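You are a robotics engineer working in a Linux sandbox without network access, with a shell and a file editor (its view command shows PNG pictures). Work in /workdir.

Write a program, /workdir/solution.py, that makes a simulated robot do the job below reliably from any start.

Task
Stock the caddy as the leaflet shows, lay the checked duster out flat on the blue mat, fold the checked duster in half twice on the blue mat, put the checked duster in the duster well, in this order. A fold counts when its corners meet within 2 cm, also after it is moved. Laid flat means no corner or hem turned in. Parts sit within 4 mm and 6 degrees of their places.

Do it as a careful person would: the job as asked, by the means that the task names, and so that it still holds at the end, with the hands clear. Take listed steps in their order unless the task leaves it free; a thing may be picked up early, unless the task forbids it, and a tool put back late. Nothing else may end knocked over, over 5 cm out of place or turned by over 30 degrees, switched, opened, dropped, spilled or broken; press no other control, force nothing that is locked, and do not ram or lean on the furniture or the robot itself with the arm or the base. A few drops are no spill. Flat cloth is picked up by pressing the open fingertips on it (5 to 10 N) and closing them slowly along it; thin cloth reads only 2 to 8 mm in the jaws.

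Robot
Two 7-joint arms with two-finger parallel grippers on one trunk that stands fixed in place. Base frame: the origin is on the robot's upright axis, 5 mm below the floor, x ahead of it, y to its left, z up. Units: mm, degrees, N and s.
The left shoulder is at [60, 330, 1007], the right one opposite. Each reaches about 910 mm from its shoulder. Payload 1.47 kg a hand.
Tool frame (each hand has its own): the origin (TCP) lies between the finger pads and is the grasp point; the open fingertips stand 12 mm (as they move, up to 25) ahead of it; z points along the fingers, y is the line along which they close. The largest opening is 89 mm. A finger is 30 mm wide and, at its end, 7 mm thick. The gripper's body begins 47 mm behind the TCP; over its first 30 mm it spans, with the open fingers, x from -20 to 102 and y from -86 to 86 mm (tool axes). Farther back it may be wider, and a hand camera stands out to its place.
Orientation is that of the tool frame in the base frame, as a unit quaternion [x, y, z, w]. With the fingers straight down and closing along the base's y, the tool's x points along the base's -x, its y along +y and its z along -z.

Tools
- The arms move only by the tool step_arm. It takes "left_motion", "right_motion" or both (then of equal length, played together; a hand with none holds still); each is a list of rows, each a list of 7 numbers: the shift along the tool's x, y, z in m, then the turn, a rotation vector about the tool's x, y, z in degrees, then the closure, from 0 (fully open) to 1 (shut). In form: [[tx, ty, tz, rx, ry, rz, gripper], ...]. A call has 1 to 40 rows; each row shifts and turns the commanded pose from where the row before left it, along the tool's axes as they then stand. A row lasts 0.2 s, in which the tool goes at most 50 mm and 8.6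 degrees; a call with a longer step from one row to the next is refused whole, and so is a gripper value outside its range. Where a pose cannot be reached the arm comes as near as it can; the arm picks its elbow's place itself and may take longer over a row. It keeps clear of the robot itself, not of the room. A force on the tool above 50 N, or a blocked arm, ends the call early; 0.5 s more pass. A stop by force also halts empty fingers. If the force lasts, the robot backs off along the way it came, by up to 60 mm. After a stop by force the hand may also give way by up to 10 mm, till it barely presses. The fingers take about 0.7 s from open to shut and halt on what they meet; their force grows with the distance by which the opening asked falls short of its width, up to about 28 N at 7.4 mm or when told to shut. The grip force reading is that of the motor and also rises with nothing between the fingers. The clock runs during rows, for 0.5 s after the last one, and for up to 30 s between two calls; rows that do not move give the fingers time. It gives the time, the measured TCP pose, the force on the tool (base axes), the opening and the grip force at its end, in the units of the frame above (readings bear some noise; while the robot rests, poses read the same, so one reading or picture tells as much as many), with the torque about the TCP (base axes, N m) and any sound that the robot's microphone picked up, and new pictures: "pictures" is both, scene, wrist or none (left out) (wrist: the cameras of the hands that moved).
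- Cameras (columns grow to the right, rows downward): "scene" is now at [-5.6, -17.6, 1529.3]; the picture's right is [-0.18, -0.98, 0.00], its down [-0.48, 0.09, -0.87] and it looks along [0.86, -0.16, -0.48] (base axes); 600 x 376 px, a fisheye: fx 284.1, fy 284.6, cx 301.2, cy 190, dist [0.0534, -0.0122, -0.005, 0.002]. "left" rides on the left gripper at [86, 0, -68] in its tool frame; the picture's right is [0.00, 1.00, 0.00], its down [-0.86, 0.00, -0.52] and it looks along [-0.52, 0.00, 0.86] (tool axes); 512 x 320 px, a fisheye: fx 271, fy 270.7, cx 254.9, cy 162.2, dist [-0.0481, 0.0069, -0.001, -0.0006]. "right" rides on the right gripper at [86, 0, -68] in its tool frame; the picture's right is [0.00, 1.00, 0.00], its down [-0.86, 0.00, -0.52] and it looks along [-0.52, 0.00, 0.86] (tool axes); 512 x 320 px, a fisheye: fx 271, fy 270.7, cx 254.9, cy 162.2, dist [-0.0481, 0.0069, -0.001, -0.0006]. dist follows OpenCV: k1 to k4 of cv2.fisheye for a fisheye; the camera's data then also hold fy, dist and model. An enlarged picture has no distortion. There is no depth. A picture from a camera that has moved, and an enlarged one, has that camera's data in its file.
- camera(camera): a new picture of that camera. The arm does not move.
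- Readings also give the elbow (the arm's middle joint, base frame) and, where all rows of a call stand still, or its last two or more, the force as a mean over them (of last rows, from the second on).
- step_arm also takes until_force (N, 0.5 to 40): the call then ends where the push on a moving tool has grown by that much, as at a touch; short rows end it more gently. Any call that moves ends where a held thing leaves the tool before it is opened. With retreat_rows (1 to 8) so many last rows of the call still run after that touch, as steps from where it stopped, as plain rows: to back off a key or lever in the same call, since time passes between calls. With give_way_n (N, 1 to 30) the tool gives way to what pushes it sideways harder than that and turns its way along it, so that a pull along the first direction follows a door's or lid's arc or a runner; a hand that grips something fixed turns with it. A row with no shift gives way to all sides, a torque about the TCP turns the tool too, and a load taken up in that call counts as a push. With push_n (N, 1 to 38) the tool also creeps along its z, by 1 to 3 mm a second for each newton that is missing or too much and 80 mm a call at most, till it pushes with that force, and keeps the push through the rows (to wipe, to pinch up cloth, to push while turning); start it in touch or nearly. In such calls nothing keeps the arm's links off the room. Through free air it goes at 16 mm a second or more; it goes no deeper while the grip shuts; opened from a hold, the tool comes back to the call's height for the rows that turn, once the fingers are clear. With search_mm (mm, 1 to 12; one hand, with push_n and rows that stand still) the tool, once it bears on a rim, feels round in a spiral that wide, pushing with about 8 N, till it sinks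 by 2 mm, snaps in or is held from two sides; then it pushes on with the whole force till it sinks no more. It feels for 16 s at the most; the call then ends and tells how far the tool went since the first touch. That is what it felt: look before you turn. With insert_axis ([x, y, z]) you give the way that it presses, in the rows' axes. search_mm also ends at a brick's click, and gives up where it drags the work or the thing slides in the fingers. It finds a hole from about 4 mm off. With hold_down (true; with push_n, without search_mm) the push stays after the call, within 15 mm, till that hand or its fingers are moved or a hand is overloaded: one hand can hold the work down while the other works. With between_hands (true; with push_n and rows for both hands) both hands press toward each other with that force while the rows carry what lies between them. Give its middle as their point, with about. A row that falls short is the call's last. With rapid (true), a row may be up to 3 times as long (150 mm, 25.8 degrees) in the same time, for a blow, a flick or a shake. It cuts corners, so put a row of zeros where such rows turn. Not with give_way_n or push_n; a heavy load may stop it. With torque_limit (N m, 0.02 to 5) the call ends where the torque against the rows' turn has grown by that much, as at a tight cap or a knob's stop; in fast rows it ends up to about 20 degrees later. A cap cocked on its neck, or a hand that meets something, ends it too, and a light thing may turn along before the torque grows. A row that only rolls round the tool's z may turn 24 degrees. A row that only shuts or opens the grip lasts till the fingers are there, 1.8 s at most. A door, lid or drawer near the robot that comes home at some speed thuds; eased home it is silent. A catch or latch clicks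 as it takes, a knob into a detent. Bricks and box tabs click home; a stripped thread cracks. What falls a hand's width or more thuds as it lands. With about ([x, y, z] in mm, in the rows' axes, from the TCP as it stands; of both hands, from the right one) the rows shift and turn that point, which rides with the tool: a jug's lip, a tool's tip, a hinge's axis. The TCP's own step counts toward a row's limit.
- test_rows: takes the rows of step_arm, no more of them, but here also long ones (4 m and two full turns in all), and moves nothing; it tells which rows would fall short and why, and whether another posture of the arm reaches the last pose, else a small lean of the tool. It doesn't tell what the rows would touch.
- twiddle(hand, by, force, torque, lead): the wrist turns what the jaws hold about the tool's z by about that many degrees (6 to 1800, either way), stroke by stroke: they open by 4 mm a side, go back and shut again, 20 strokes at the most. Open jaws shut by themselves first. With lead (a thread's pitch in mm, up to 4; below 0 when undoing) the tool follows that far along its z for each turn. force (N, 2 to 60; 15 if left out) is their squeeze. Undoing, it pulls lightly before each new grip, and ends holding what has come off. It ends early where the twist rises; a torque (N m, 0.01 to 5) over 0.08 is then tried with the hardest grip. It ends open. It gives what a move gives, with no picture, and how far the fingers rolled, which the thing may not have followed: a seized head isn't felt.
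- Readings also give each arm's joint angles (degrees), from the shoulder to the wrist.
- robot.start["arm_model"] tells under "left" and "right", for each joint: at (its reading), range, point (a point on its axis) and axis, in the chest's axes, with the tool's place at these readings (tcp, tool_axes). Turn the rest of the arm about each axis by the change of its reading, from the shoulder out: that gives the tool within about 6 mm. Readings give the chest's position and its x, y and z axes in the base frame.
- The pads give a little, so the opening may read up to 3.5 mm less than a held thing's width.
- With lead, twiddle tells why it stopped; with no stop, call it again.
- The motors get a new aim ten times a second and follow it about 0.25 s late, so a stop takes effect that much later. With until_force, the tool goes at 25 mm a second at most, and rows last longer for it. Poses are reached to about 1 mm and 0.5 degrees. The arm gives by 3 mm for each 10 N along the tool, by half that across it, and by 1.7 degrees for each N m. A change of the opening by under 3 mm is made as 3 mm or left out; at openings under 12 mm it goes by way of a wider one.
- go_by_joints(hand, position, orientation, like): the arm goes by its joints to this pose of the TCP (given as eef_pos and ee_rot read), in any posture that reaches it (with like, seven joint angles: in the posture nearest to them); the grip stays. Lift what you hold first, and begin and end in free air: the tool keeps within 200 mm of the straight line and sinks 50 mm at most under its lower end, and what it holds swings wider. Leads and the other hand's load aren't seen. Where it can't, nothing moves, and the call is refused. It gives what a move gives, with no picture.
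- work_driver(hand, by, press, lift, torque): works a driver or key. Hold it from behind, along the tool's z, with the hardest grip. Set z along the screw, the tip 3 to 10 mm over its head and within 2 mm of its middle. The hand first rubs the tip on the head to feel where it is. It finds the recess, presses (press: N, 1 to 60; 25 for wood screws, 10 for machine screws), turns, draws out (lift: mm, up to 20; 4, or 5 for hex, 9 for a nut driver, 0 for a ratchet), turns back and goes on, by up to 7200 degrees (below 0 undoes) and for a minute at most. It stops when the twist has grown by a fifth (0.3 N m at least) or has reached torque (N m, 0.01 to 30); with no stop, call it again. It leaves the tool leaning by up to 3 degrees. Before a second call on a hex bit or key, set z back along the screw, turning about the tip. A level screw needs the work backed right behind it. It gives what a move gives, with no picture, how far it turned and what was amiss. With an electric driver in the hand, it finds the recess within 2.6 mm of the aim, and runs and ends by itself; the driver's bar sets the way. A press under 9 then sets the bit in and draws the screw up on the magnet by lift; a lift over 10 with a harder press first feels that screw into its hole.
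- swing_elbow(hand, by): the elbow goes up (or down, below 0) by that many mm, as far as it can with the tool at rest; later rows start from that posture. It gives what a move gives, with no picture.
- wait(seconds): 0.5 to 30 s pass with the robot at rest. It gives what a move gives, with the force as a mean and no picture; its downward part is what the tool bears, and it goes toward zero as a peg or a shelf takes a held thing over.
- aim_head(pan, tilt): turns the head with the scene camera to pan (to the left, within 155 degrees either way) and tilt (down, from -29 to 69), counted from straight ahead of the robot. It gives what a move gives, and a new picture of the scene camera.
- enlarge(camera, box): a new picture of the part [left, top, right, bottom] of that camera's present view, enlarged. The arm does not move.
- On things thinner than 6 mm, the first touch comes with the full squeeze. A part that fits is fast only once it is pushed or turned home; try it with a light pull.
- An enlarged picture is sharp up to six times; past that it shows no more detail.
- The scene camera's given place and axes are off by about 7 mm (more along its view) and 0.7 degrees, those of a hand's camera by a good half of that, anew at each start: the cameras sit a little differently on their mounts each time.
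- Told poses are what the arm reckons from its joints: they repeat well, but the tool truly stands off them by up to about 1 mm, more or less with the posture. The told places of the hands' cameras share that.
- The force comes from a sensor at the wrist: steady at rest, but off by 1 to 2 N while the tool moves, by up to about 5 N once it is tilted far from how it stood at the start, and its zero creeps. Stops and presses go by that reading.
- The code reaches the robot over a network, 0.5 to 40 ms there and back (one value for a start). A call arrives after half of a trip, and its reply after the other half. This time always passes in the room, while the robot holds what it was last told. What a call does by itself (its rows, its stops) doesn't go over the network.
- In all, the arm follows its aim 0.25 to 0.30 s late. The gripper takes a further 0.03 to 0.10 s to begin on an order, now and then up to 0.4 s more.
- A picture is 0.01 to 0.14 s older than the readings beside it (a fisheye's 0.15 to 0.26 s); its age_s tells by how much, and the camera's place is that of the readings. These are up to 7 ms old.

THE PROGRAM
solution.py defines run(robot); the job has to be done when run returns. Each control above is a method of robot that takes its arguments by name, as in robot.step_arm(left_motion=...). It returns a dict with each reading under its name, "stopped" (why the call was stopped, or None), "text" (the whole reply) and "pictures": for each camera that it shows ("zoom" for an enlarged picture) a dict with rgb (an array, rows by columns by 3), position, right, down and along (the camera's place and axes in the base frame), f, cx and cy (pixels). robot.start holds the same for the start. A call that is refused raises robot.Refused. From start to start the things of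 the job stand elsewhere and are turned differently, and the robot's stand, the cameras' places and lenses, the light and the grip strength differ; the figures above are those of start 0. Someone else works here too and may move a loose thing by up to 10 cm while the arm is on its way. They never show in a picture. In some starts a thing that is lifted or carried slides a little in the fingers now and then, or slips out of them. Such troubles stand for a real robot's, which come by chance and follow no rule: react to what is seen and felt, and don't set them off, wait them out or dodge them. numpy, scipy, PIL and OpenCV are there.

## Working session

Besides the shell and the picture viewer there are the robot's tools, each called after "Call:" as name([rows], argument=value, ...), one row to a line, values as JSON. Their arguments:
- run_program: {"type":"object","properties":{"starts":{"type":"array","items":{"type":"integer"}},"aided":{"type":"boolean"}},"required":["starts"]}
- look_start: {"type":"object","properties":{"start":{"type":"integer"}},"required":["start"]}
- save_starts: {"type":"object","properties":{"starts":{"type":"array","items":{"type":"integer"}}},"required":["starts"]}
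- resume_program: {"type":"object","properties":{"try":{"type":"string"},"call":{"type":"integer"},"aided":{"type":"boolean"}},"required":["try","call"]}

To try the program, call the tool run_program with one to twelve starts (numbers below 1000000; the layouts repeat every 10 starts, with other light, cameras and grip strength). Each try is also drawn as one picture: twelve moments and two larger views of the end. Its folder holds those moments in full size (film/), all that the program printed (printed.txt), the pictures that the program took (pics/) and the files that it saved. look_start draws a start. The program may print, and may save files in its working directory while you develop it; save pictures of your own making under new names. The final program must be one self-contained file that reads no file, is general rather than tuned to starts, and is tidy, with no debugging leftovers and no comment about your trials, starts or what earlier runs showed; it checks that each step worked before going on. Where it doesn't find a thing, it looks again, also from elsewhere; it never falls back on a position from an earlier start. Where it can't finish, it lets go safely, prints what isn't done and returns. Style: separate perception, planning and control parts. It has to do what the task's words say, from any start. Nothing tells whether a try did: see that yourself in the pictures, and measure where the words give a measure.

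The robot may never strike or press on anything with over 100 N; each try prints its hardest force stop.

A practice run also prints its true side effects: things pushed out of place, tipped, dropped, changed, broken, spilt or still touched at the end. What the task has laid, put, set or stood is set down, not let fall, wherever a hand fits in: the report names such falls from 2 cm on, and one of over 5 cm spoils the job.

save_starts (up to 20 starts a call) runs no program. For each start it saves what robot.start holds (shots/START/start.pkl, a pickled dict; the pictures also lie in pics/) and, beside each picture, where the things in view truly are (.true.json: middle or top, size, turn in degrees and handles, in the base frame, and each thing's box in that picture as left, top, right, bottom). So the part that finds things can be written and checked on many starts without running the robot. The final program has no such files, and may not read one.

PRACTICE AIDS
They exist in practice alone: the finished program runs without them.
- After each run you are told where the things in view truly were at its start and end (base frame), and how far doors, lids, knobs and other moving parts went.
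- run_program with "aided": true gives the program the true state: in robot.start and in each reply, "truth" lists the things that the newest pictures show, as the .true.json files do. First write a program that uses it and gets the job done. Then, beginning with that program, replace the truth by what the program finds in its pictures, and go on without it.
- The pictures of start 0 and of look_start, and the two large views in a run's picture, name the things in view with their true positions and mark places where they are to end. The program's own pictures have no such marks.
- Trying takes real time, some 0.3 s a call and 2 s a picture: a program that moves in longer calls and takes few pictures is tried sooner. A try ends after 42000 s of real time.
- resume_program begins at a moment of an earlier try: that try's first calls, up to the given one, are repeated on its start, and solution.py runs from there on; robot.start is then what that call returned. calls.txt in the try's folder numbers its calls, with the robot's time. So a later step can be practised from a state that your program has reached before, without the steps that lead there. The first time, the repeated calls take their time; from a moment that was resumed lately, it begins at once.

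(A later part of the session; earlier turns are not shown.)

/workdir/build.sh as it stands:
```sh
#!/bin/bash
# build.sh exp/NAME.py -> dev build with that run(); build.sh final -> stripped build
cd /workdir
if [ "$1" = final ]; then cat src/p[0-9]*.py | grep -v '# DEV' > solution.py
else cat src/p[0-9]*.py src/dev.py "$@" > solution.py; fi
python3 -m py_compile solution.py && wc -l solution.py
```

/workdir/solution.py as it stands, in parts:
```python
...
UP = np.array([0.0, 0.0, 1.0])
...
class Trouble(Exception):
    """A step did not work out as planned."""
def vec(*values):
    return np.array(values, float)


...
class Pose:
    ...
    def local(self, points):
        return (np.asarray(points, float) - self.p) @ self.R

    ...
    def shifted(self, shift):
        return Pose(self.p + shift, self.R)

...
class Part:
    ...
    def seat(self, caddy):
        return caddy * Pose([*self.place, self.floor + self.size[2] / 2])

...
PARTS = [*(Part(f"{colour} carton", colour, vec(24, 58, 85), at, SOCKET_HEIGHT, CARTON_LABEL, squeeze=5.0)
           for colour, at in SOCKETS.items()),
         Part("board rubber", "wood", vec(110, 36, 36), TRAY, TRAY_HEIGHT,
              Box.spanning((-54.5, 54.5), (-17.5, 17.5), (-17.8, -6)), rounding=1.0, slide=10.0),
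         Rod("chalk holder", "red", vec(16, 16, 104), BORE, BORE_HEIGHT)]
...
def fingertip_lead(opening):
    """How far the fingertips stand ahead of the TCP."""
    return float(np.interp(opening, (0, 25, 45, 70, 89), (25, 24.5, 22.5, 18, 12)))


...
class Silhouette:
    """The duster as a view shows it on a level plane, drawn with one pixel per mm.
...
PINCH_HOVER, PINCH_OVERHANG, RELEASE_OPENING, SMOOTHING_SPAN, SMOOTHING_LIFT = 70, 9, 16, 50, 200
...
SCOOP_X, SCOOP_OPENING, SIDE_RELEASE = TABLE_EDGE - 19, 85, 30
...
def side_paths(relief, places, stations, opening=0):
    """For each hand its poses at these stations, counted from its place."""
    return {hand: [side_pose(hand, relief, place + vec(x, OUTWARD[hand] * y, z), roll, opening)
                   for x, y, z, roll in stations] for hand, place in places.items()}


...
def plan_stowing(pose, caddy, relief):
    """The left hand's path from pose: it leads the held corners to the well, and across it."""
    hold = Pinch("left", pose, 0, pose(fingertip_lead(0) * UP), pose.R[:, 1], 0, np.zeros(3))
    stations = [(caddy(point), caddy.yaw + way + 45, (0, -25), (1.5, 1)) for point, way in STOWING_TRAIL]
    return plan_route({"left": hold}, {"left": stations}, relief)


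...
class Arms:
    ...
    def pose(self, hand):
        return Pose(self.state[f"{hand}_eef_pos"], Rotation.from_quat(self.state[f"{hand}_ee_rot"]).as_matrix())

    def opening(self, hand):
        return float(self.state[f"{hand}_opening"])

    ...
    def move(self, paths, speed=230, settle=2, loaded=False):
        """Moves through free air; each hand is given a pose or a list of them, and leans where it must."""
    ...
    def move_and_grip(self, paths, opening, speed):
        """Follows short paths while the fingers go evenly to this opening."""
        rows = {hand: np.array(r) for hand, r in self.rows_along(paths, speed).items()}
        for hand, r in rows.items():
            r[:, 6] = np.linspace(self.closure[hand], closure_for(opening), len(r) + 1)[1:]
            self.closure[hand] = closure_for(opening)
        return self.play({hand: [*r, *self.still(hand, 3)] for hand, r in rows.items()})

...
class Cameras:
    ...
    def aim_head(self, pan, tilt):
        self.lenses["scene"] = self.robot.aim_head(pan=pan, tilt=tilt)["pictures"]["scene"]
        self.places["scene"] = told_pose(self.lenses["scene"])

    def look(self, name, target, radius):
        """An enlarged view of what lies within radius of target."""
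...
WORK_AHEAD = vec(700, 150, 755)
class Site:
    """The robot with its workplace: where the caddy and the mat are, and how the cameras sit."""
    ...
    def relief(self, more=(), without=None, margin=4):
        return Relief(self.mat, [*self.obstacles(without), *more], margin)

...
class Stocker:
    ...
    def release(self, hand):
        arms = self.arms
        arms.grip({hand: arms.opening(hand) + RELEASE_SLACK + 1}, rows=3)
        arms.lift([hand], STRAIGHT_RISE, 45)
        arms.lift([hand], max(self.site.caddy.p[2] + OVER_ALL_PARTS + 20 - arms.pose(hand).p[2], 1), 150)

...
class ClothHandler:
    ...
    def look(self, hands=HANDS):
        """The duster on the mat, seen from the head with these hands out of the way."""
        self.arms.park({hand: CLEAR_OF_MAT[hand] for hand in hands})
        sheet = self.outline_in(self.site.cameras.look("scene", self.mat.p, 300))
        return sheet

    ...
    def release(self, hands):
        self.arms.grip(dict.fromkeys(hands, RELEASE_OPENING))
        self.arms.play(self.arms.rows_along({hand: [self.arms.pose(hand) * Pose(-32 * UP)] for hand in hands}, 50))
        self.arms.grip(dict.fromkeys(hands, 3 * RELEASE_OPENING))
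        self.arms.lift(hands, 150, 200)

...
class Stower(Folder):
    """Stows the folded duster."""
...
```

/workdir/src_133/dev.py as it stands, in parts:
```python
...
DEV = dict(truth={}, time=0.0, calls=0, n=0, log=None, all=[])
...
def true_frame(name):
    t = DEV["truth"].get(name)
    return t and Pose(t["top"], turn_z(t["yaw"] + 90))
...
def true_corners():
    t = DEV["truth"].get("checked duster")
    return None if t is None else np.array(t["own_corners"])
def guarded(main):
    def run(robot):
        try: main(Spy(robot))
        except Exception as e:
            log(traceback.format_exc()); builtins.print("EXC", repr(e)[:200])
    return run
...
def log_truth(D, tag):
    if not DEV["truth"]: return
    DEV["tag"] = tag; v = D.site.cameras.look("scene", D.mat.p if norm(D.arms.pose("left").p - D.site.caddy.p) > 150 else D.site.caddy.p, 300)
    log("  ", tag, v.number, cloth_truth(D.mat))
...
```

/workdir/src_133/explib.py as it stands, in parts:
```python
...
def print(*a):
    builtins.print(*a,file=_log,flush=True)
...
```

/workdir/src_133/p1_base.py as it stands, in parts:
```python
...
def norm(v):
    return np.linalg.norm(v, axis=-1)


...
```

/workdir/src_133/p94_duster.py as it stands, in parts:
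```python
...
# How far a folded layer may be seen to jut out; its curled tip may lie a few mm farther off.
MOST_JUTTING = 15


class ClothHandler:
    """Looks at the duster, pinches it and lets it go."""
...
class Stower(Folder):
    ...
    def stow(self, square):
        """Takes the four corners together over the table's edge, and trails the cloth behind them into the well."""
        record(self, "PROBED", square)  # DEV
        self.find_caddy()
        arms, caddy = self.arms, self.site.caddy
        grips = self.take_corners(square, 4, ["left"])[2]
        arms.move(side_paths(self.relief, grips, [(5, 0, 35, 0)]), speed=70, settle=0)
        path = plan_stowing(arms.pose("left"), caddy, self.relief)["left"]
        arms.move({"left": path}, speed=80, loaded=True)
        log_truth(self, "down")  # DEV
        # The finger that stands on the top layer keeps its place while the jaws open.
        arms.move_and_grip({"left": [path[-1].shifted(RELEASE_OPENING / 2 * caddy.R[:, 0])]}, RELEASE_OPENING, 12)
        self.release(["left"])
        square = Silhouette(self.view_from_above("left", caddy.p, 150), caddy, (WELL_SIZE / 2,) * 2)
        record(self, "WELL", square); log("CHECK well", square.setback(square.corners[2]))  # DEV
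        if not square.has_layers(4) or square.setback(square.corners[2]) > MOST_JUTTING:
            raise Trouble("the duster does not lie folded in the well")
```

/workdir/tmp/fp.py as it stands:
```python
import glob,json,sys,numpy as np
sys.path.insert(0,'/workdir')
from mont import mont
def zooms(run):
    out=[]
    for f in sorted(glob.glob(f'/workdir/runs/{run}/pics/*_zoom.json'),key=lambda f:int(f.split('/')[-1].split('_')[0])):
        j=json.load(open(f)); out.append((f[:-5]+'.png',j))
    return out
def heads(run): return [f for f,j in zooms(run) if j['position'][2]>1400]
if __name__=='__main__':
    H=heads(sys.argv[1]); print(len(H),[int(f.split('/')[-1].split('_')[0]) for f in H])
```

```bash
cd /workdir && cat > exp/r254.py <<'F'
def main(robot):
    site = DEV["site"] = Site(robot); A = site.arms
    builtins.print("opening at start", A.opening("left"), robot.start["left_grip_force"], A.closure)
    A.closure["left"] = 1.0
    site.cameras.aim_head(8, 48)
    site.caddy, site.mat = true_frame("duster well"), true_frame("blue mat").shifted(2 * UP)
    site.parts = {p: p.seat(site.caddy) for p in PARTS}
    site.cameras.look("scene", WORK_AHEAD, 650)
    D = Stower.__new__(Stower); D.site, D.arms, D.mat = site, A, site.mat; M = D.mat
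    D.ahead, D.left = M.R[:, 0], M.R[:, 1]; D.leaflet = []; D.relief = site.relief([]); caddy = site.caddy
    def say(tag):
        site.cameras.look("scene", A.pose("left").p, 200); site.cameras.look("left", A.pose("left")([0, 0, 25]), 70)
        builtins.print(tag, A.opening("left"), A.pose("left").local(true_corners()).round().astype(int).tolist(), M.local(true_corners()).round().astype(int).tolist())
    say("shut")
    tip = M.local(A.pose("left")([0, 0, fingertip_lead(0)])); builtins.print("tip", tip)
    grips = {"left": vec(SCOOP_X, tip[1], 0)}
    A.move(side_paths(D.relief, grips, [(5, 0, 35, 0)]), speed=70, settle=0); say("lifted")
    path = plan_stowing(A.pose("left"), caddy, D.relief)["left"]
    for k in range(len(path)):
        A.move({"left": path[k:k + 1]}, speed=80, loaded=True); say(f"trail{k}")
    A.move_and_grip({"left": [path[-1].shifted(RELEASE_OPENING / 2 * caddy.R[:, 0])]}, RELEASE_OPENING, 12)
    D.release(["left"]); say("end")
run = guarded(main)
F
./build.sh exp/r254.py
```

```text
2927 solution.py
```

Call:
resume_program(try="138_start254", call=552, aided=true)

```text
start 254: the program ran to its end; ended at 1165 s after 31 calls; force stops 0; side effects: none; picture: runs/139_start254/film.png
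truly, at the start (base frame, mm): chalk carton middle [520.0, 564.0, 801.0], turned 79.0 degrees; chalk carton middle [562.0, 450.0, 801.0], turned -90.0 degrees; chalk carton middle [553.0, 174.0, 801.0], turned 165.0 degrees; chalk carton middle [562.0, 274.0, 801.0], turned -90.0 degrees; board rubber middle [627.0, 75.0, 776.0], turned 177.0 degrees; chalk holder middle [716.0, 105.0, 810.0], turned -90.0 degrees; checked duster middle [763.0, -196.0, 764.0], its own corners [[747.0, -145.0, 748.0], [671.0, -176.0, 763.0], [807.0, -312.0, 748.0], [799.0, -149.0, 753.0]], 29% lying open; blue mat top [704.0, -169.0, 747.0], turned -90.0 degrees; duster well top [736.0, 260.0, 763.0], turned -90.0 degrees; caddy kit board middle [687.0, 331.0, 765.0], turned -90.0 degrees
truly, at the end (base frame, mm): chalk carton middle [759.0, 475.0, 806.0], turned 90.0 degrees; chalk carton middle [655.0, 474.0, 806.0], turned -90.0 degrees; chalk carton middle [811.0, 474.0, 806.0], turned -90.0 degrees; chalk carton middle [707.0, 474.0, 806.0], turned -90.0 degrees; board rubber middle [780.0, 398.0, 781.0], turned -90.0 degrees; chalk holder middle [667.0, 397.0, 817.0], turned -74.0 degrees; checked duster middle [733.0, 257.0, 771.0], its own corners [[778.0, 326.0, 765.0], [813.0, 310.0, 764.0], [809.0, 327.0, 769.0], [808.0, 320.0, 771.0]], 25% lying open; blue mat top [704.0, -169.0, 747.0], turned -90.0 degrees; duster well top [736.0, 260.0, 763.0], turned -90.0 degrees; blackboard caddy middle [735.0, 331.0, 776.0], turned -90.0 degrees; caddy kit board middle [687.0, 331.0, 765.0], turned -90.0 degrees; school t-shirt middle [976.0, 277.0, 783.0], its own corners (two of the hem, then the upper outer ends) [[896.0, 281.0, 749.0], [971.0, 300.0, 749.0], [993.0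, 179.0, 748.0], [915.0, 350.0, 750.0]], the middle of its top edge [1069.0, 225.0, 749.0], 17% lying open
opening at start 4.0 27.8 {'left': 1.0, 'right': 0.0022471910112359383}
shut 4.0 [[19, -2, -7], [14, -1, -15], [-4, 0, -12], [-3, 2, -14]] [[-204, 146, 18], [-209, 152, 24], [-227, 149, 23], [-226, 150, 25]]
tip [-223.2  118.2    2.1]
lifted 3.6 [[19, -2, -7], [14, -1, -15], [-4, 0, -12], [-3, 1, -14]] [[-200, 147, 49], [-205, 153, 55], [-223, 150, 54], [-222, 151, 56]]
trail0 3.6 [[20, -5, -8], [15, -1, -16], [-4, 0, -12], [-3, 1, -14]] [[-137, 223, 97], [-142, 227, 105], [-159, 234, 101], [-158, 234, 103]]
trail1 3.6 [[16, -10, -4], [15, -1, -16], [-4, -1, -12], [-3, 1, -14]] [[-94, 323, 99], [-98, 324, 113], [-105, 341, 108], [-105, 340, 111]]
trail2 3.6 [[16, -12, -2], [15, -1, -15], [-5, -1, -12], [-4, 1, -14]] [[-35, 397, 90], [-41, 398, 106], [-41, 418, 103], [-42, 417, 105]]
trail3 3.2 [[-9, -18, 45], [15, -1, -16], [-4, 0, -12], [-3, 1, -14]] [[27, 475, 22], [16, 452, 85], [16, 471, 81], [15, 470, 83]]
trail4 3.2 [[-1, -9, 30], [14, -2, -16], [-5, -1, -12], [-4, 0, -14]] [[72, 495, 15], [65, 479, 61], [64, 498, 57], [63, 497, 59]]
end 48.4 [[-2, 30, 207], [14, -5, 214], [-3, -1, 208], [4, -1, 206]] [[74, 495, 16], [109, 479, 15], [105, 496, 20], [104, 489, 22]]
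```

```bash
cd /workdir; ls runs/139_start254/pics | head -40; cat tmp/l7.py; ls runs/138_start254/pics | tail -22
```

```text
609_left.json
609_left.png
610_right.json
610_right.png
611_scene.json
611_scene.png
612_zoom.json
612_zoom.png
613_zoom.json
613_zoom.png
614_zoom.json
614_zoom.png
616_zoom.json
616_zoom.png
617_zoom.json
617_zoom.png
619_zoom.json
619_zoom.png
620_zoom.json
620_zoom.png
622_zoom.json
622_zoom.png
623_zoom.json
623_zoom.png
625_zoom.json
625_zoom.png
626_zoom.json
626_zoom.png
628_zoom.json
628_zoom.png
629_zoom.json
629_zoom.png
631_zoom.json
631_zoom.png
632_zoom.json
632_zoom.png
638_zoom.json
638_zoom.png
639_zoom.json
639_zoom.png
import sys; sys.path.insert(0,'/workdir'); sys.path.insert(0,'/workdir/tmp')
from fp import *
from lib import *
ims=[]
Z=zooms(sys.argv[1])
for k in eval(sys.argv[2]):
    f,j=Z[k]; im=cv2.imread(f)[...,::-1]; s=int(sys.argv[3])
    im=cv2.resize(bright(im),(s,s),interpolation=cv2.INTER_AREA).copy(); cv2.putText(im,f.split('/')[-1][:4],(2,12),0,.42,(255,0,255),1); ims.append(im)
mont(ims,'/workdir/tmp/a.png',int(sys.argv[4]))
577_zoom.json
577_zoom.png
579_zoom.json
579_zoom.png
581_zoom.json
581_zoom.png
583_zoom.json
583_zoom.png
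592_zoom.json
592_zoom.png
594_zoom.json
594_zoom.png
596_zoom.json
596_zoom.png
598_zoom.json
598_zoom.png
601_zoom.json
601_zoom.png
616_zoom.json
616_zoom.png
618_zoom.json
618_zoom.png
```

```bash
cd /workdir && cat > tmp/m9.py <<'F'
import sys; sys.path.insert(0,'/workdir'); sys.path.insert(0,'/workdir/tmp')
import cv2, numpy as np
fs=['138_start254/pics/%d_zoom.png'%k for k in (583,594,596,598,601)]+['139_start254/pics/%d_zoom.png'%k for k in (614,617,629)]
ims=[cv2.resize(cv2.imread('runs/'+f),(330,330),interpolation=cv2.INTER_AREA) for f in fs]
cv2.imwrite('tmp/a.png',np.vstack([np.hstack(ims[:4]),np.hstack(ims[4:])]))
F
python3 tmp/m9.py
```

```text
(no output)
```

View /workdir/tmp/a.png

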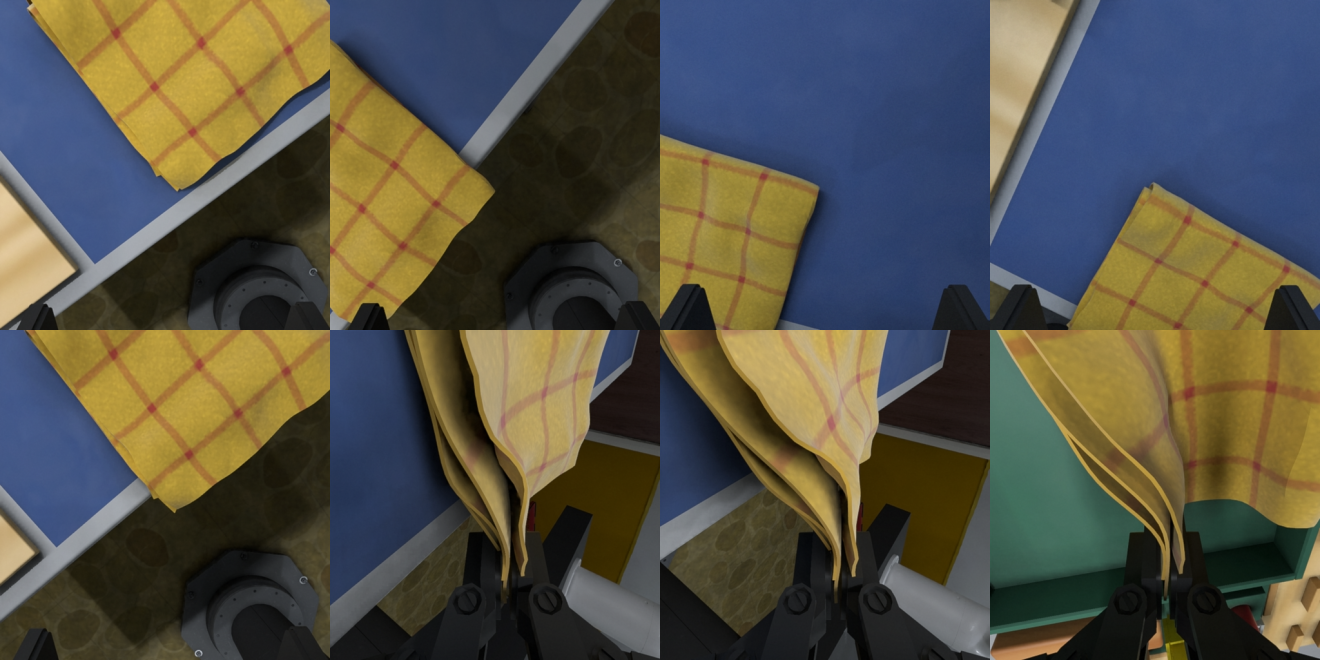

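```bash
cd /workdir && python3 - <<'F'
p='src/p94_duster.py'; s=open(p).read()
s=s.replace('''MOST_JUTTING = 15
''','''MOST_JUTTING = 15
# The least opening of jaws that have all four layers well between them.
FOUR_LAYERS = 3.7
''',1)
s=s.replace('''        arms.move({"left": path}, speed=80, loaded=True)
        log_truth(self, "down")  # DEV
''','''        arms.move({"left": path}, speed=80, loaded=True)
        thickness = arms.opening("left")
        log_truth(self, "down")  # DEV
''',1)
s=s.replace('''        self.release(["left"])
        square = Silhouette(''','''        self.release(["left"])
        if thickness < FOUR_LAYERS:
            raise Trouble("a layer of the duster slipped out of the fingers")
        square = Silhouette(''',1)
open(p,'w').write(s)
F
./build.sh final; awk 'length>120' solution.py; diff solution.py old/final_135.py; cp solution.py old/final_140.py; grep -n "log(\|DEV\|record(" solution.py
```

```text
2761 solution.py
2219,2220d2218
< # The least opening of jaws that have all four layers well between them.
< FOUR_LAYERS = 3.7
2691d2688
<         thickness = arms.opening("left")
2695,2696d2691
<         if thickness < FOUR_LAYERS:
<             raise Trouble("a layer of the duster slipped out of the fingers")
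208:MOUNT_DEVIATION = (5, 5, 5, 0.6, 0.6, 0.6)
551:            inside = np.log(view.value + 10) if rim.mark == "bright" else view.likeness(rim.mark)
625:    prior, results = (*MOUNT_DEVIATION, *frame_prior), []
768:    picture = np.log(cv2.resize(view.rgb, None, fx=shrink, fy=shrink, interpolation=cv2.INTER_AREA) + 15)
```

Call:
run_program(starts=[260,261,262,263,264,265,266,267,268,269])

```text
start 260: the program ran to its end; ended at 1386 s after 683 calls; force stops 0; side effects: none; picture: runs/140_start260/film.png
truly, at the start (base frame, mm): chalk carton middle [568.0, 447.0, 799.0], turned -89.0 degrees; chalk carton middle [570.0, 359.0, 799.0], turned -89.0 degrees; chalk carton middle [572.0, 271.0, 799.0], turned -89.0 degrees; chalk carton middle [574.0, 183.0, 799.0], turned -89.0 degrees; board rubber middle [586.0, -2.0, 774.0], turned 9.0 degrees; chalk holder middle [730.0, 17.0, 808.0], turned -89.0 degrees; checked duster middle [722.0, -270.0, 763.0], its own corners [[716.0, -217.0, 746.0], [643.0, -245.0, 762.0], [757.0, -409.0, 746.0], [777.0, -230.0, 748.0]], 25% lying open; blue mat top [723.0, -257.0, 745.0], turned -89.0 degrees; duster well top [747.0, 172.0, 761.0], turned -89.0 degrees
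truly, at the end (base frame, mm): chalk carton middle [767.0, 387.0, 804.0], turned -89.0 degrees; chalk carton middle [663.0, 384.0, 804.0], turned -89.0 degrees; chalk carton middle [819.0, 387.0, 804.0], turned -89.0 degrees; chalk carton middle [715.0, 385.0, 804.0], turned -89.0 degrees; board rubber middle [790.0, 310.0, 779.0], turned 91.0 degrees; chalk holder middle [676.0, 308.0, 815.0], turned -59.0 degrees; checked duster middle [757.0, 173.0, 767.0], its own corners [[832.0, 223.0, 766.0], [835.0, 228.0, 767.0], [825.0, 226.0, 765.0], [823.0, 230.0, 764.0]], 24% lying open; blue mat top [723.0, -257.0, 745.0], turned -89.0 degrees; duster well top [747.0, 172.0, 761.0], turned -89.0 degrees

start 261: the program ran to its end; ended at 1978 s after 953 calls; force stops 0; side effects: none; picture: runs/140_start261/film.png
truly, at the start (base frame, mm): chalk carton middle [597.0, 462.0, 785.0], turned -95.0 degrees; chalk carton middle [589.0, 375.0, 785.0], turned -95.0 degrees; chalk carton middle [581.0, 287.0, 785.0], turned -95.0 degrees; chalk carton middle [573.0, 200.0, 785.0], turned -95.0 degrees; board rubber middle [565.0, 11.0, 761.0], turned 162.0 degrees; chalk holder middle [710.0, 16.0, 795.0], turned -95.0 degrees; checked duster middle [660.0, -279.0, 747.0], its own corners [[650.0, -219.0, 733.0], [578.0, -249.0, 738.0], [689.0, -395.0, 733.0], [711.0, -234.0, 734.0]], 30% lying open; blue mat top [672.0, -255.0, 732.0], turned -95.0 degrees; duster well top [744.0, 169.0, 748.0], turned -95.0 degrees; blackboard set leaflet middle [950.0, -276.0, 864.0], turned -104.0 degrees; caddy kit board middle [703.0, 244.0, 749.0], turned -95.0 degrees; blackboard caddy middle [750.0, 240.0, 760.0], turned -95.0 degrees
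truly, at the end (base frame, mm): chalk carton middle [788.0, 380.0, 790.0], turned -95.0 degrees; chalk carton middle [685.0, 389.0, 790.0], turned -95.0 degrees; chalk carton middle [840.0, 376.0, 790.0], turned 85.0 degrees; chalk carton middle [736.0, 385.0, 790.0], turned -95.0 degrees; board rubber middle [802.0, 302.0, 766.0], turned -95.0 degrees; chalk holder middle [689.0, 311.0, 802.0], turned -80.0 degrees; checked duster middle [750.0, 169.0, 752.0], its own corners [[819.0, 232.0, 754.0], [821.0, 231.0, 749.0], [824.0, 222.0, 752.0], [826.0, 228.0, 749.0]], 24% lying open; blue mat top [672.0, -255.0, 732.0], turned -95.0 degrees; duster well top [744.0, 169.0, 748.0], turned -95.0 degrees

start 262: the program ran to its end; ended at 1537 s after 741 calls; force stops 0; side effects: none; picture: runs/140_start262/film.png
truly, at the start (base frame, mm): chalk carton middle [508.0, 498.0, 799.0], turned -104.0 degrees; chalk carton middle [542.0, 382.0, 799.0], turned -88.0 degrees; chalk carton middle [544.0, 294.0, 799.0], turned -88.0 degrees; chalk carton middle [547.0, 206.0, 799.0], turned -88.0 degrees; board rubber middle [548.0, -2.0, 773.0], turned -35.0 degrees; chalk holder middle [704.0, 40.0, 809.0], turned -88.0 degrees; checked duster middle [769.0, -246.0, 761.0], its own corners [[739.0, -202.0, 747.0], [676.0, -229.0, 758.0], [813.0, -377.0, 747.0], [809.0, -207.0, 748.0]], 30% lying open; blue mat top [699.0, -234.0, 746.0], turned -88.0 degrees; duster well top [720.0, 196.0, 762.0], turned -88.0 degrees
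truly, at the end (base frame, mm): chalk carton middle [738.0, 411.0, 804.0], turned -88.0 degrees; chalk carton middle [635.0, 408.0, 804.0], turned -88.0 degrees; chalk carton middle [790.0, 412.0, 804.0], turned -88.0 degrees; chalk carton middle [686.0, 409.0, 804.0], turned -88.0 degrees; board rubber middle [761.0, 334.0, 780.0], turned -88.0 degrees; chalk holder middle [648.0, 331.0, 816.0], turned -58.0 degrees; checked duster middle [732.0, 201.0, 770.0], its own corners [[789.0, 275.0, 773.0], [799.0, 259.0, 764.0], [802.0, 259.0, 787.0], [786.0, 275.0, 763.0]], 26% lying open; blue mat top [699.0, -234.0, 746.0], turned -88.0 degrees; duster well top [720.0, 196.0, 762.0], turned -88.0 degrees

start 263: the program ran to its end; ended at 1361 s after 647 calls; force stops 0; side effects: none; picture: runs/140_start263/film.png
truly, at the start (base frame, mm): chalk carton middle [529.0, 475.0, 798.0], turned -88.0 degrees; chalk carton middle [532.0, 387.0, 798.0], turned -88.0 degrees; chalk carton middle [534.0, 299.0, 798.0], turned -88.0 degrees; chalk carton middle [537.0, 211.0, 798.0], turned -88.0 degrees; board rubber middle [542.0, 24.0, 774.0], turned 115.0 degrees; chalk holder middle [695.0, 46.0, 808.0], turned -88.0 degrees; checked duster middle [754.0, -223.0, 763.0], its own corners [[735.0, -167.0, 745.0], [668.0, -229.0, 761.0], [812.0, -297.0, 745.0], [815.0, -184.0, 745.0]], 24% lying open; blue mat top [691.0, -228.0, 745.0], turned -88.0 degrees; duster well top [711.0, 202.0, 761.0], turned -88.0 degrees
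truly, at the end (base frame, mm): chalk carton middle [729.0, 417.0, 803.0], turned -88.0 degrees; chalk carton middle [624.0, 413.0, 803.0], turned -89.0 degrees; chalk carton middle [780.0, 418.0, 803.0], turned -89.0 degrees; chalk carton middle [676.0, 415.0, 803.0], turned 92.0 degrees; board rubber middle [751.0, 340.0, 779.0], turned 91.0 degrees; chalk holder middle [638.0, 336.0, 815.0], turned -58.0 degrees; checked duster middle [723.0, 195.0, 766.0], its own corners [[786.0, 266.0, 763.0], [784.0, 269.0, 761.0], [778.0, 268.0, 768.0], [779.0, 275.0, 768.0]], 25% lying open; blue mat top [691.0, -228.0, 745.0], turned -88.0 degrees; duster well top [711.0, 202.0, 761.0], turned -88.0 degrees

start 264: the program ran to its end; ended at 1141 s after 239 calls; force stops 0; side effects: none; picture: runs/140_start264/film.png
truly, at the start (base frame, mm): chalk carton middle [520.0, 564.0, 801.0], turned 79.0 degrees; chalk carton middle [561.0, 451.0, 801.0], turned -90.0 degrees; chalk carton middle [553.0, 174.0, 801.0], turned 165.0 degrees; chalk carton middle [562.0, 275.0, 801.0], turned -90.0 degrees; board rubber middle [626.0, 75.0, 776.0], turned 177.0 degrees; chalk holder middle [716.0, 105.0, 810.0], turned -90.0 degrees; checked duster middle [763.0, -196.0, 764.0], its own corners [[747.0, -144.0, 748.0], [671.0, -176.0, 763.0], [808.0, -312.0, 748.0], [799.0, -149.0, 753.0]], 29% lying open; blue mat top [705.0, -169.0, 747.0], turned -90.0 degrees; duster well top [735.0, 260.0, 763.0], turned -90.0 degrees; caddy kit board middle [687.0, 331.0, 765.0], turned -90.0 degrees; blackboard caddy middle [735.0, 331.0, 776.0], turned -90.0 degrees
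truly, at the end (base frame, mm): chalk carton middle [759.0, 475.0, 806.0], turned 91.0 degrees; chalk carton middle [654.0, 475.0, 806.0], turned -90.0 degrees; chalk carton middle [810.0, 475.0, 806.0], turned -90.0 degrees; chalk carton middle [707.0, 474.0, 806.0], turned -90.0 degrees; board rubber middle [735.0, 274.0, 818.0], turned -134.0 degrees; chalk holder middle [666.0, 397.0, 817.0], turned -75.0 degrees; checked duster middle [763.0, -196.0, 764.0], its own corners [[747.0, -144.0, 748.0], [671.0, -176.0, 763.0], [808.0, -312.0, 748.0], [799.0, -149.0, 753.0]], 29% lying open; blue mat top [705.0, -169.0, 747.0], turned -90.0 degrees; duster well top [735.0, 260.0, 763.0], turned -90.0 degrees
Not done: stocking the caddy, laying the duster out flat, folding it twice, putting it in the well (not in place: board rubber).

start 265: the program ran to its end; ended at 1154 s after 563 calls; force stops 0; side effects: none; picture: runs/140_start265/film.png
truly, at the start (base frame, mm): chalk carton middle [504.0, 570.0, 793.0], turned -85.0 degrees; chalk carton middle [511.0, 482.0, 793.0], turned -85.0 degrees; chalk carton middle [518.0, 394.0, 793.0], turned -85.0 degrees; chalk carton middle [525.0, 307.0, 793.0], turned -85.0 degrees; board rubber middle [534.0, 188.0, 768.0], turned 5.0 degrees; chalk holder middle [691.0, 149.0, 802.0], turned -85.0 degrees; checked duster middle [763.0, -131.0, 754.0], its own corners [[708.0, -100.0, 740.0], [682.0, -174.0, 755.0], [863.0, -171.0, 740.0], [773.0, -61.0, 740.0]], 29% lying open; blue mat top [700.0, -125.0, 739.0], turned -85.0 degrees; duster well top [698.0, 305.0, 755.0], turned -85.0 degrees; caddy kit board middle [645.0, 372.0, 757.0], turned -85.0 degrees; blackboard caddy middle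 [693.0, 376.0, 768.0], turned -85.0 degrees
truly, at the end (base frame, mm): chalk carton middle [705.0, 521.0, 798.0], turned -86.0 degrees; chalk carton middle [602.0, 513.0, 798.0], turned -85.0 degrees; chalk carton middle [758.0, 525.0, 798.0], turned -85.0 degrees; chalk carton middle [654.0, 517.0, 798.0], turned -85.0 degrees; board rubber middle [733.0, 446.0, 773.0], turned 94.0 degrees; chalk holder middle [620.0, 437.0, 809.0], turned -74.0 degrees; checked duster middle [700.0, 314.0, 759.0], its own corners [[769.0, 370.0, 756.0], [777.0, 370.0, 760.0], [777.0, 375.0, 757.0], [773.0, 370.0, 757.0]], 25% lying open; blue mat top [700.0, -125.0, 739.0], turned -85.0 degrees; duster well top [699.0, 306.0, 755.0], turned -85.0 degrees; blackboard caddy middle [693.0, 376.0, 768.0], turned -85.0 degrees; caddy kit board middle [645.0, 372.0, 757.0], turned -85.0 degrees

start 266: the program ran to its end; ended at 1288 s after 620 calls; force stops 0; side effects: none; picture: runs/140_start266/film.png
truly, at the start (base frame, mm): chalk carton middle [547.0, 401.0, 787.0], turned -88.0 degrees; chalk carton middle [550.0, 313.0, 787.0], turned -88.0 degrees; chalk carton middle [553.0, 225.0, 787.0], turned -88.0 degrees; chalk carton middle [556.0, 137.0, 787.0], turned -88.0 degrees; board rubber middle [547.0, 33.0, 762.0], turned -35.0 degrees; chalk holder middle [715.0, -28.0, 796.0], turned -88.0 degrees; checked duster middle [699.0, -289.0, 749.0], its own corners [[682.0, -230.0, 734.0], [615.0, -273.0, 743.0], [727.0, -416.0, 734.0], [758.0, -246.0, 736.0]], 30% lying open; blue mat top [711.0, -302.0, 733.0], turned -88.0 degrees; duster well top [730.0, 128.0, 749.0], turned -88.0 degrees; caddy kit board middle [679.0, 197.0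, 751.0], turned -88.0 degrees; blackboard caddy middle [727.0, 199.0, 762.0], turned -88.0 degrees
truly, at the end (base frame, mm): chalk carton middle [747.0, 343.0, 792.0], turned -88.0 degrees; chalk carton middle [642.0, 339.0, 792.0], turned -88.0 degrees; chalk carton middle [799.0, 344.0, 792.0], turned -88.0 degrees; chalk carton middle [695.0, 341.0, 792.0], turned -88.0 degrees; board rubber middle [771.0, 266.0, 767.0], turned -88.0 degrees; chalk holder middle [657.0, 262.0, 803.0], turned -71.0 degrees; checked duster middle [737.0, 127.0, 756.0], its own corners [[799.0, 192.0, 762.0], [797.0, 198.0, 750.0], [801.0, 200.0, 758.0], [803.0, 194.0, 761.0]], 25% lying open; blue mat top [711.0, -302.0, 733.0], turned -88.0 degrees; duster well top [730.0, 128.0, 749.0], turned -88.0 degrees

start 267: the program ran to its end; ended at 1421 s after 678 calls; force stops 0; side effects: none; picture: runs/140_start267/film.png
truly, at the start (base frame, mm): chalk carton middle [525.0, 593.0, 785.0], turned -86.0 degrees; chalk carton middle [531.0, 505.0, 785.0], turned -86.0 degrees; chalk carton middle [538.0, 418.0, 785.0], turned -86.0 degrees; chalk carton middle [557.0, 206.0, 785.0], turned 16.0 degrees; board rubber middle [623.0, 126.0, 758.0], turned 132.0 degrees; chalk holder middle [710.0, 172.0, 795.0], turned -86.0 degrees; checked duster middle [705.0, -111.0, 749.0], its own corners [[679.0, -59.0, 733.0], [618.0, -80.0, 740.0], [744.0, -180.0, 733.0], [738.0, -51.0, 739.0]], 26% lying open; blue mat top [719.0, -102.0, 732.0], turned -86.0 degrees; duster well top [719.0, 328.0, 748.0], turned -86.0 degrees
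truly, at the end (base frame, mm): chalk carton middle [727.0, 544.0, 790.0], turned -85.0 degrees; chalk carton middle [623.0, 536.0, 790.0], turned -85.0 degrees; chalk carton middle [779.0, 548.0, 790.0], turned -86.0 degrees; chalk carton middle [674.0, 540.0, 790.0], turned 94.0 degrees; board rubber middle [753.0, 468.0, 766.0], turned 94.0 degrees; chalk holder middle [641.0, 460.0, 802.0], turned -55.0 degrees; checked duster middle [721.0, 328.0, 753.0], its own corners [[788.0, 398.0, 749.0], [777.0, 391.0, 762.0], [786.0, 402.0, 750.0], [788.0, 395.0, 752.0]], 25% lying open; blue mat top [719.0, -102.0, 732.0], turned -86.0 degrees; duster well top [719.0, 328.0, 748.0], turned -86.0 degrees; blackboard caddy middle [714.0, 399.0, 760.0], turned -86.0 degrees; caddy kit board middle [665.0, 395.0, 749.0], turned -86.0 degrees

start 268: the program ran to its end; ended at 1846 s after 866 calls; force stops 0; side effects: none; picture: runs/140_start268/film.png
truly, at the start (base frame, mm): chalk carton middle [549.0, 411.0, 797.0], turned -90.0 degrees; chalk carton middle [549.0, 323.0, 797.0], turned -90.0 degrees; chalk carton middle [548.0, 235.0, 797.0], turned -90.0 degrees; chalk carton middle [617.0, -106.0, 756.0], turned -18.0 degrees; board rubber middle [535.0, 66.0, 773.0], turned -162.0 degrees; chalk holder middle [699.0, -24.0, 807.0], turned -90.0 degrees; checked duster middle [716.0, -341.0, 760.0], its own corners [[682.0, -305.0, 744.0], [632.0, -352.0, 758.0], [804.0, -436.0, 744.0], [738.0, -284.0, 747.0]], 26% lying open; blue mat top [684.0, -298.0, 744.0], turned -90.0 degrees; duster well top [720.0, 131.0, 760.0], turned -90.0 degrees; caddy kit board middle [673.0, 202.0, 761.0], turned -90.0 degrees; blackboard caddy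 middle [721.0, 202.0, 772.0], turned -90.0 degrees
truly, at the end (base frame, mm): chalk carton middle [746.0, 345.0, 802.0], turned -90.0 degrees; chalk carton middle [642.0, 346.0, 802.0], turned -91.0 degrees; chalk carton middle [799.0, 345.0, 802.0], turned -90.0 degrees; chalk carton middle [695.0, 346.0, 802.0], turned 90.0 degrees; board rubber middle [767.0, 268.0, 778.0], turned -90.0 degrees; chalk holder middle [654.0, 269.0, 814.0], turned -69.0 degrees; checked duster middle [722.0, 129.0, 765.0], its own corners [[797.0, 190.0, 772.0], [793.0, 188.0, 760.0], [794.0, 189.0, 768.0], [797.0, 193.0, 772.0]], 25% lying open; blue mat top [684.0, -298.0, 744.0], turned -90.0 degrees; duster well top [720.0, 131.0, 760.0], turned -90.0 degrees

start 269: the program ran to its end; ended at 2613 s after 1237 calls; force stops 0; side effects: none; picture: runs/140_start269/film.png
truly, at the start (base frame, mm): chalk carton middle [486.0, 726.0, 747.0], turned 35.0 degrees; chalk carton middle [528.0, 544.0, 789.0], turned -86.0 degrees; chalk carton middle [535.0, 456.0, 789.0], turned -86.0 degrees; chalk carton middle [541.0, 368.0, 789.0], turned -86.0 degrees; board rubber middle [581.0, 165.0, 762.0], turned 116.0 degrees; chalk holder middle [707.0, 210.0, 798.0], turned -86.0 degrees; checked duster middle [790.0, -103.0, 752.0], its own corners [[773.0, -45.0, 736.0], [697.0, -81.0, 742.0], [850.0, -187.0, 736.0], [838.0, -42.0, 736.0]], 30% lying open; blue mat top [714.0, -64.0, 735.0], turned -86.0 degrees; duster well top [715.0, 366.0, 751.0], turned -86.0 degrees; caddy kit board middle [662.0, 433.0, 753.0], turned -86.0 degrees; blackboard caddy middle [710.0, 437.0, 764.0], turned -86.0 degrees
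truly, at the end (base frame, mm): chalk carton middle [722.0, 582.0, 794.0], turned -86.0 degrees; chalk carton middle [620.0, 573.0, 794.0], turned -85.0 degrees; chalk carton middle [775.0, 586.0, 794.0], turned -86.0 degrees; chalk carton middle [671.0, 578.0, 794.0], turned -86.0 degrees; board rubber middle [750.0, 506.0, 769.0], turned 94.0 degrees; chalk holder middle [637.0, 498.0, 805.0], turned -115.0 degrees; checked duster middle [721.0, 368.0, 759.0], its own corners [[784.0, 438.0, 754.0], [775.0, 428.0, 760.0], [789.0, 436.0, 756.0], [769.0, 436.0, 759.0]], 25% lying open; blue mat top [714.0, -64.0, 735.0], turned -86.0 degrees; duster well top [715.0, 366.0, 751.0], turned -86.0 degrees; caddy kit board middle [662.0, 433.0, 753.0], turned -86.0 degrees; blackboard caddy middle [710.0, 437.0, 764.0], turned -86.0 degrees
```

```bash
cd /workdir; python3 - <<'F'
import numpy as np
R={260:[[832,223,766],[835,228,767],[825,226,765],[823,230,764]],
261:[[819,232,754],[821,231,749],[824,222,752],[826,228,749]],
262:[[789,275,773],[799,259,764],[802,259,787],[786,275,763]],
263:[[786,266,763],[784,269,761],[778,268,768],[779,275,768]],
265:[[769,370,756],[777,370,760],[777,375,757],[773,370,757]],
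266:[[799,192,762],[797,198,750],[801,200,758],[803,194,761]],
267:[[788,398,749],[777,391,762],[786,402,750],[788,395,752]],
268:[[797,190,772],[793,188,760],[794,189,768],[797,193,772]],
269:[[784,438,754],[775,428,760],[789,436,756],[769,436,759]]}
for k,v in R.items():
    K=np.array(v,float); print(k, np.linalg.norm(K[:,None]-K,axis=-1).max().round(1))
F
cat src/p92_stock.py
```

```text
260 12.5
261 11.4
262 33.0
263 12.4
265 9.5
266 13.6
267 18.6
268 13.6
269 20.2


# ======================================================================================
# The job: stocking the caddy
# ======================================================================================

OVER_ALL_PARTS, TRIES_PER_PART = 160, 9
# Where the head's camera and the hands' cameras look for the parts, in the caddy's frame.
TILE_PLACES = (70, -230, 370, -500)
SWEEP_SPOTS = {"left": ((-150, 0), (50, 0), (50, 280), (-150, 280)), "right": ((-150, -260), (30, -260))}


class Stocker:
    """Brings each part to its seat."""

    def __init__(self, site):
        self.site, self.arms, self.cameras = site, site.arms, site.cameras
        self.tiles, self.vouched_for = {}, set()

    def stock(self):
        tries = dict.fromkeys(PARTS, 0)
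        self.take_stock()
        while part := next((part for part in self.missing() if tries[part] < TRIES_PER_PART), None):
            tries[part] += 1
            try:
                self.bring(part)
            except Trouble:
                log("TROUBLE", traceback.format_exc().splitlines()[-1])  # DEV
                self.let_go()
            self.take_stock()

    def missing(self):
        poses = self.site.parts
        return [part for part in PARTS if part not in poses or not part.is_seated(poses[part], self.site.caddy)]

    def tile(self, y):
        if y not in self.tiles:
            DEV["tag"] = "tile"  # DEV
            self.tiles[y] = self.cameras.look("scene", self.site.caddy([-60, y, 20]), 280)
        return self.tiles[y]

    def take_stock(self):
        """Looks from the head where the caddy and all parts are now."""
        site = self.site
        self.arms.park(PARKED)
        self.tiles.clear()
        site.follow_caddy(self.tile(TILE_PLACES[0]))
        for part in PARTS:
            self.look_for(part, ((self.tile(y), propped) for propped in (False, True) for y in TILE_PLACES))
        log("STOCK", DEV["n"], off_truth(site.caddy, "duster well"), " ".join(f"{p.colour}:{DEV['scores'][p]:.2f}{'S' * (p not in self.missing())}/{part_error(p, site.parts.get(p))}" for p in PARTS))  # DEV

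    def look_for(self, part, searches):
        """Goes through the searches until one shows the part for sure, and notes its likeliest pose."""
        site, best = self.site, (LIKELY, None)
        for view, propped in searches:
            score, pose = self.find(part, [view], propped)
            if score > best[0] and view.within(view.project(part.box(pose).corners())).all():
                best = score, pose
                if score > SURE or part.is_seated(pose, site.caddy):
                    break
        site.parts.pop(part, None)
        if best[1]:
            site.parts[part] = best[1]
        DEV.setdefault("scores", {})[part] = best[0]  # DEV

    def find(self, part, views, propped):
        site = self.site
        hints = part.usual_poses(site.caddy) + [pose for known, pose in site.parts.items() if known is part]
        return find_part(part, views, hints, site.relief(without=part, margin=0), site.obstacles(without=part),
                         propped, enough=LIKELY if part in self.vouched_for else SURE)

    def sweep(self):
        """Searches with the hands' cameras, which see behind what hides a part from the head."""
        for hand, spots in SWEEP_SPOTS.items():
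            for spot in spots:
                place = self.site.caddy([*spot, 0])
                self.arms.travel({hand: tool_pose(place + [-40, 0, OVER_ALL_PARTS + 60], 0, (15, 0))}, settle=3)
                view = self.cameras.look(hand, place, 220)
                yield from ((view, propped) for propped in (False, True))
            self.arms.park(PARKED)

    def bring(self, part):
        """Moves a part to its seat, or to where it can be gripped better."""
        if part not in self.site.parts:
            self.look_for(part, self.sweep())
            self.arms.park(PARKED)
        if part not in self.site.parts:
            raise Trouble(f"the {part.name} is not to be seen")
        relief = self.site.relief(without=part, margin=0)
        hand = self.inspect(part, relief)
        if part not in self.missing():
            self.vouched_for.add(part)
            return
        transfer = plan_stocking(part, self.site.parts[part], self.site.caddy, relief)
        if transfer.hand != hand:
            self.arms.park(PARKED)
        self.carry(part, transfer, relief)

    def carry(self, part, transfer, relief):
        hold = self.pick(part, transfer)
        ends = transfer.pick, transfer.place
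        level = carrying_height(transfer.hand, part, transfer.grasp, ends, relief)
        path = [Pose(at_height(end.p, level), end.R) for end in ends]
        path.append(transfer.place.shifted((part.mouth + STRAIGHT_RISE) * UP))
        self.arms.move({transfer.hand: path}, speed=110, settle=3)
        self.put(part, transfer, hold, relief)
        self.site.parts[part] = transfer.goal

    def inspect(self, part, relief):
        """Looks at the part from two sides, one of them close above; gives the hand that is over it now."""
        site, place, best = self.site, self.site.parts[part].p, (0.0, None)
        draft = plan_stocking(part, site.parts[part], site.caddy, relief)
        DEV["tag"] = "close"  # DEV
        hand, views = draft.hand, [self.cameras.look("scene", place, 130)]
        self.arms.closure[hand] = 0.0
        for spin in (0, -np.copysign(100, wrist_roll(hand, draft.pick))):
            yaw = tool_coordinates(hand, draft.pick)[3] + spin
            above = tool_pose(at_height(place, site.caddy.p[2] + OVER_ALL_PARTS), yaw)
            self.arms.travel({hand: [above.shifted(40 * UP), above]}, settle=3)
            DEV["tag"] = "above"  # DEV
            views.append(self.cameras.look(hand, place, 120))
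            best = max(best, self.find(part, views[-2:], propped=bool(spin)), key=lambda found: found[0])
            log("inspect", DEV["n"], part.name, best[0], part_error(part, best[1], True))  # DEV
            if best[0] > SURE:
                break
        if best[0] < LIKELY:
            raise Trouble(f"the {part.name} is not where it was")
        site.parts[part] = best[1]
        return hand

    def pick(self, part, transfer):
        """Grips the part and lifts it; gives its presumed pose in the tool's frame."""
        arms, hand, pose, width = self.arms, transfer.hand, transfer.pick, transfer.grasp.width
        log("pick", hand, width, transfer.grasp.tool([0, 0, fingertip_lead(width)]), tool_coordinates(hand, pose)[3:], tool_coordinates(hand, transfer.place)[3:], self.site.caddy.local(transfer.goal.p))  # DEV
        arms.closure[hand] = closure_for(width + PICK_SLACK)
        arms.move({hand: Pose(at_height(pose.p, self.site.caddy.p[2] + OVER_ALL_PARTS), pose.R)})
        arms.touch(hand, [within_reach(hand, pose.shifted(rise * UP)) for rise in (STRAIGHT_RISE, 0)], 4)
        log("   at", arms.pose(hand).p - pose.p, angle_between(arms.pose(hand).R, pose.R), arms.force(hand))  # DEV
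        if norm(arms.pose(hand).p - pose.p) > 4:
            raise Trouble("something is in the fingers' way")
        arms.grip({hand: width - part.squeeze}, rows=4)
        hold = transfer.grasp.tool.inverse().shifted(arms.pose(hand).local(pose.p) * (1, 0, 1))
        arms.move({hand: pose.shifted(STRAIGHT_RISE * UP)}, speed=45, settle=0)
        log("   held", arms.opening(hand), arms.state[f"{hand}_grip_force"], arms.force(hand))  # DEV
        if abs(arms.opening(hand) - width + 1) > 3.5:
            raise Trouble(f"the {part.name} is not between the fingers")
        return hold

    def put(self, part, transfer, hold, relief):
        """Sets the part down as it sits in the jaws by now; if it does not go home, it goes into the well."""
        arms, hand, width = self.arms, transfer.hand, transfer.grasp.width
        goal = transfer.place * transfer.grasp.tool.inverse()
        for attempt in range(3):
            sure, hold = self.check_hold(part, hand, hold)
            place = goal * hold.inverse()
            if not (sure and has_room(hand, place.shifted(2 * UP), width, RELEASE_SLACK, relief)):
                break
            above = within_reach(hand, place.shifted((part.mouth + 8) * UP))
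            arms.touch(hand, above, 5)
            if self.lower(hand, place, feel=attempt > 0):
                return self.release(hand)
            arms.move({hand: above.shifted(10 * UP)}, speed=45, settle=3)
        self.set_aside(hand, resting_place(hand, part, hold, width, self.site.caddy, relief))

    def check_hold(self, part, hand, hold):
        """Whether the hand's camera shows the part, and its pose in the tool's frame: hold, unless it has slid."""
        tool = self.arms.pose(hand)
        DEV["tag"] = "held"  # DEV
        score, seen = held_part(part, self.cameras.look(hand, tool(hold.p), 85), tool, hold, self.site.obstacles(part))
        log("   hold", DEV["n"], score, seen([0, 0, -part.size[2] / 2]) - hold([0, 0, -part.size[2] / 2]), angle_between(seen.R, hold.R), "true", part_error(part, tool * hold, True), "seen", part_error(part, tool * seen))  # DEV
        return score > 0.45, seen if norm(part.box(seen).corners() - part.box(hold).corners()).max() > 2.5 else hold

    def lower(self, hand, place, feel):
        """Lowers the held part gently, and may feel for the opening; tells whether it got all the way down."""
        arms = self.arms
        for force, speed in ((4, 12), (8, 6)):
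            arms.touch(hand, place.shifted(-UP), force, speed)
            log("   lowered", arms.pose(hand).p - place.p, arms.force(hand), arms.state["stopped"] is not None)  # DEV
            if arms.pose(hand).p[2] <= place.p[2] + 4:
                return True
        if feel:
            arms.play({hand: arms.still(hand, 8)}, push_n=8, search_mm=4, insert_axis=(-arms.pose(hand).R[2]).tolist())
            log("   felt", arms.pose(hand).p - place.p, arms.force(hand), arms.state["text"].splitlines()[-1][:200])  # DEV
        return arms.pose(hand).p[2] <= place.p[2] + 6

    def set_aside(self, hand, place):
        level = self.site.caddy.p[2] + OVER_ALL_PARTS + 70
        path = [Pose(at_height(pose.p, level), pose.R) for pose in (self.arms.pose(hand), place)]
        self.arms.move({hand: path}, speed=110)
        self.arms.touch(hand, within_reach(hand, place), 3)
        self.release(hand)

    def release(self, hand):
        arms = self.arms
        arms.grip({hand: arms.opening(hand) + RELEASE_SLACK + 1}, rows=3)
        arms.lift([hand], STRAIGHT_RISE, 45)
        arms.lift([hand], max(self.site.caddy.p[2] + OVER_ALL_PARTS + 20 - arms.pose(hand).p[2], 1), 150)

    def let_go(self):
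        """Frees the hands after a mishap: what one still holds is put into the well."""
        arms = self.arms
        for hand in HANDS:
            if arms.opening(hand) > MAX_OPENING * (1 - arms.closure[hand]) + 1.5:
                yaw = tool_coordinates(hand, arms.pose(hand))[3]
                with contextlib.suppress(Trouble):
                    self.set_aside(hand, tool_pose(self.site.caddy([0, 0, 25]), yaw))
            if arms.pose(hand).p[2] < self.site.caddy.p[2] + OVER_ALL_PARTS:
                self.release(hand)
```

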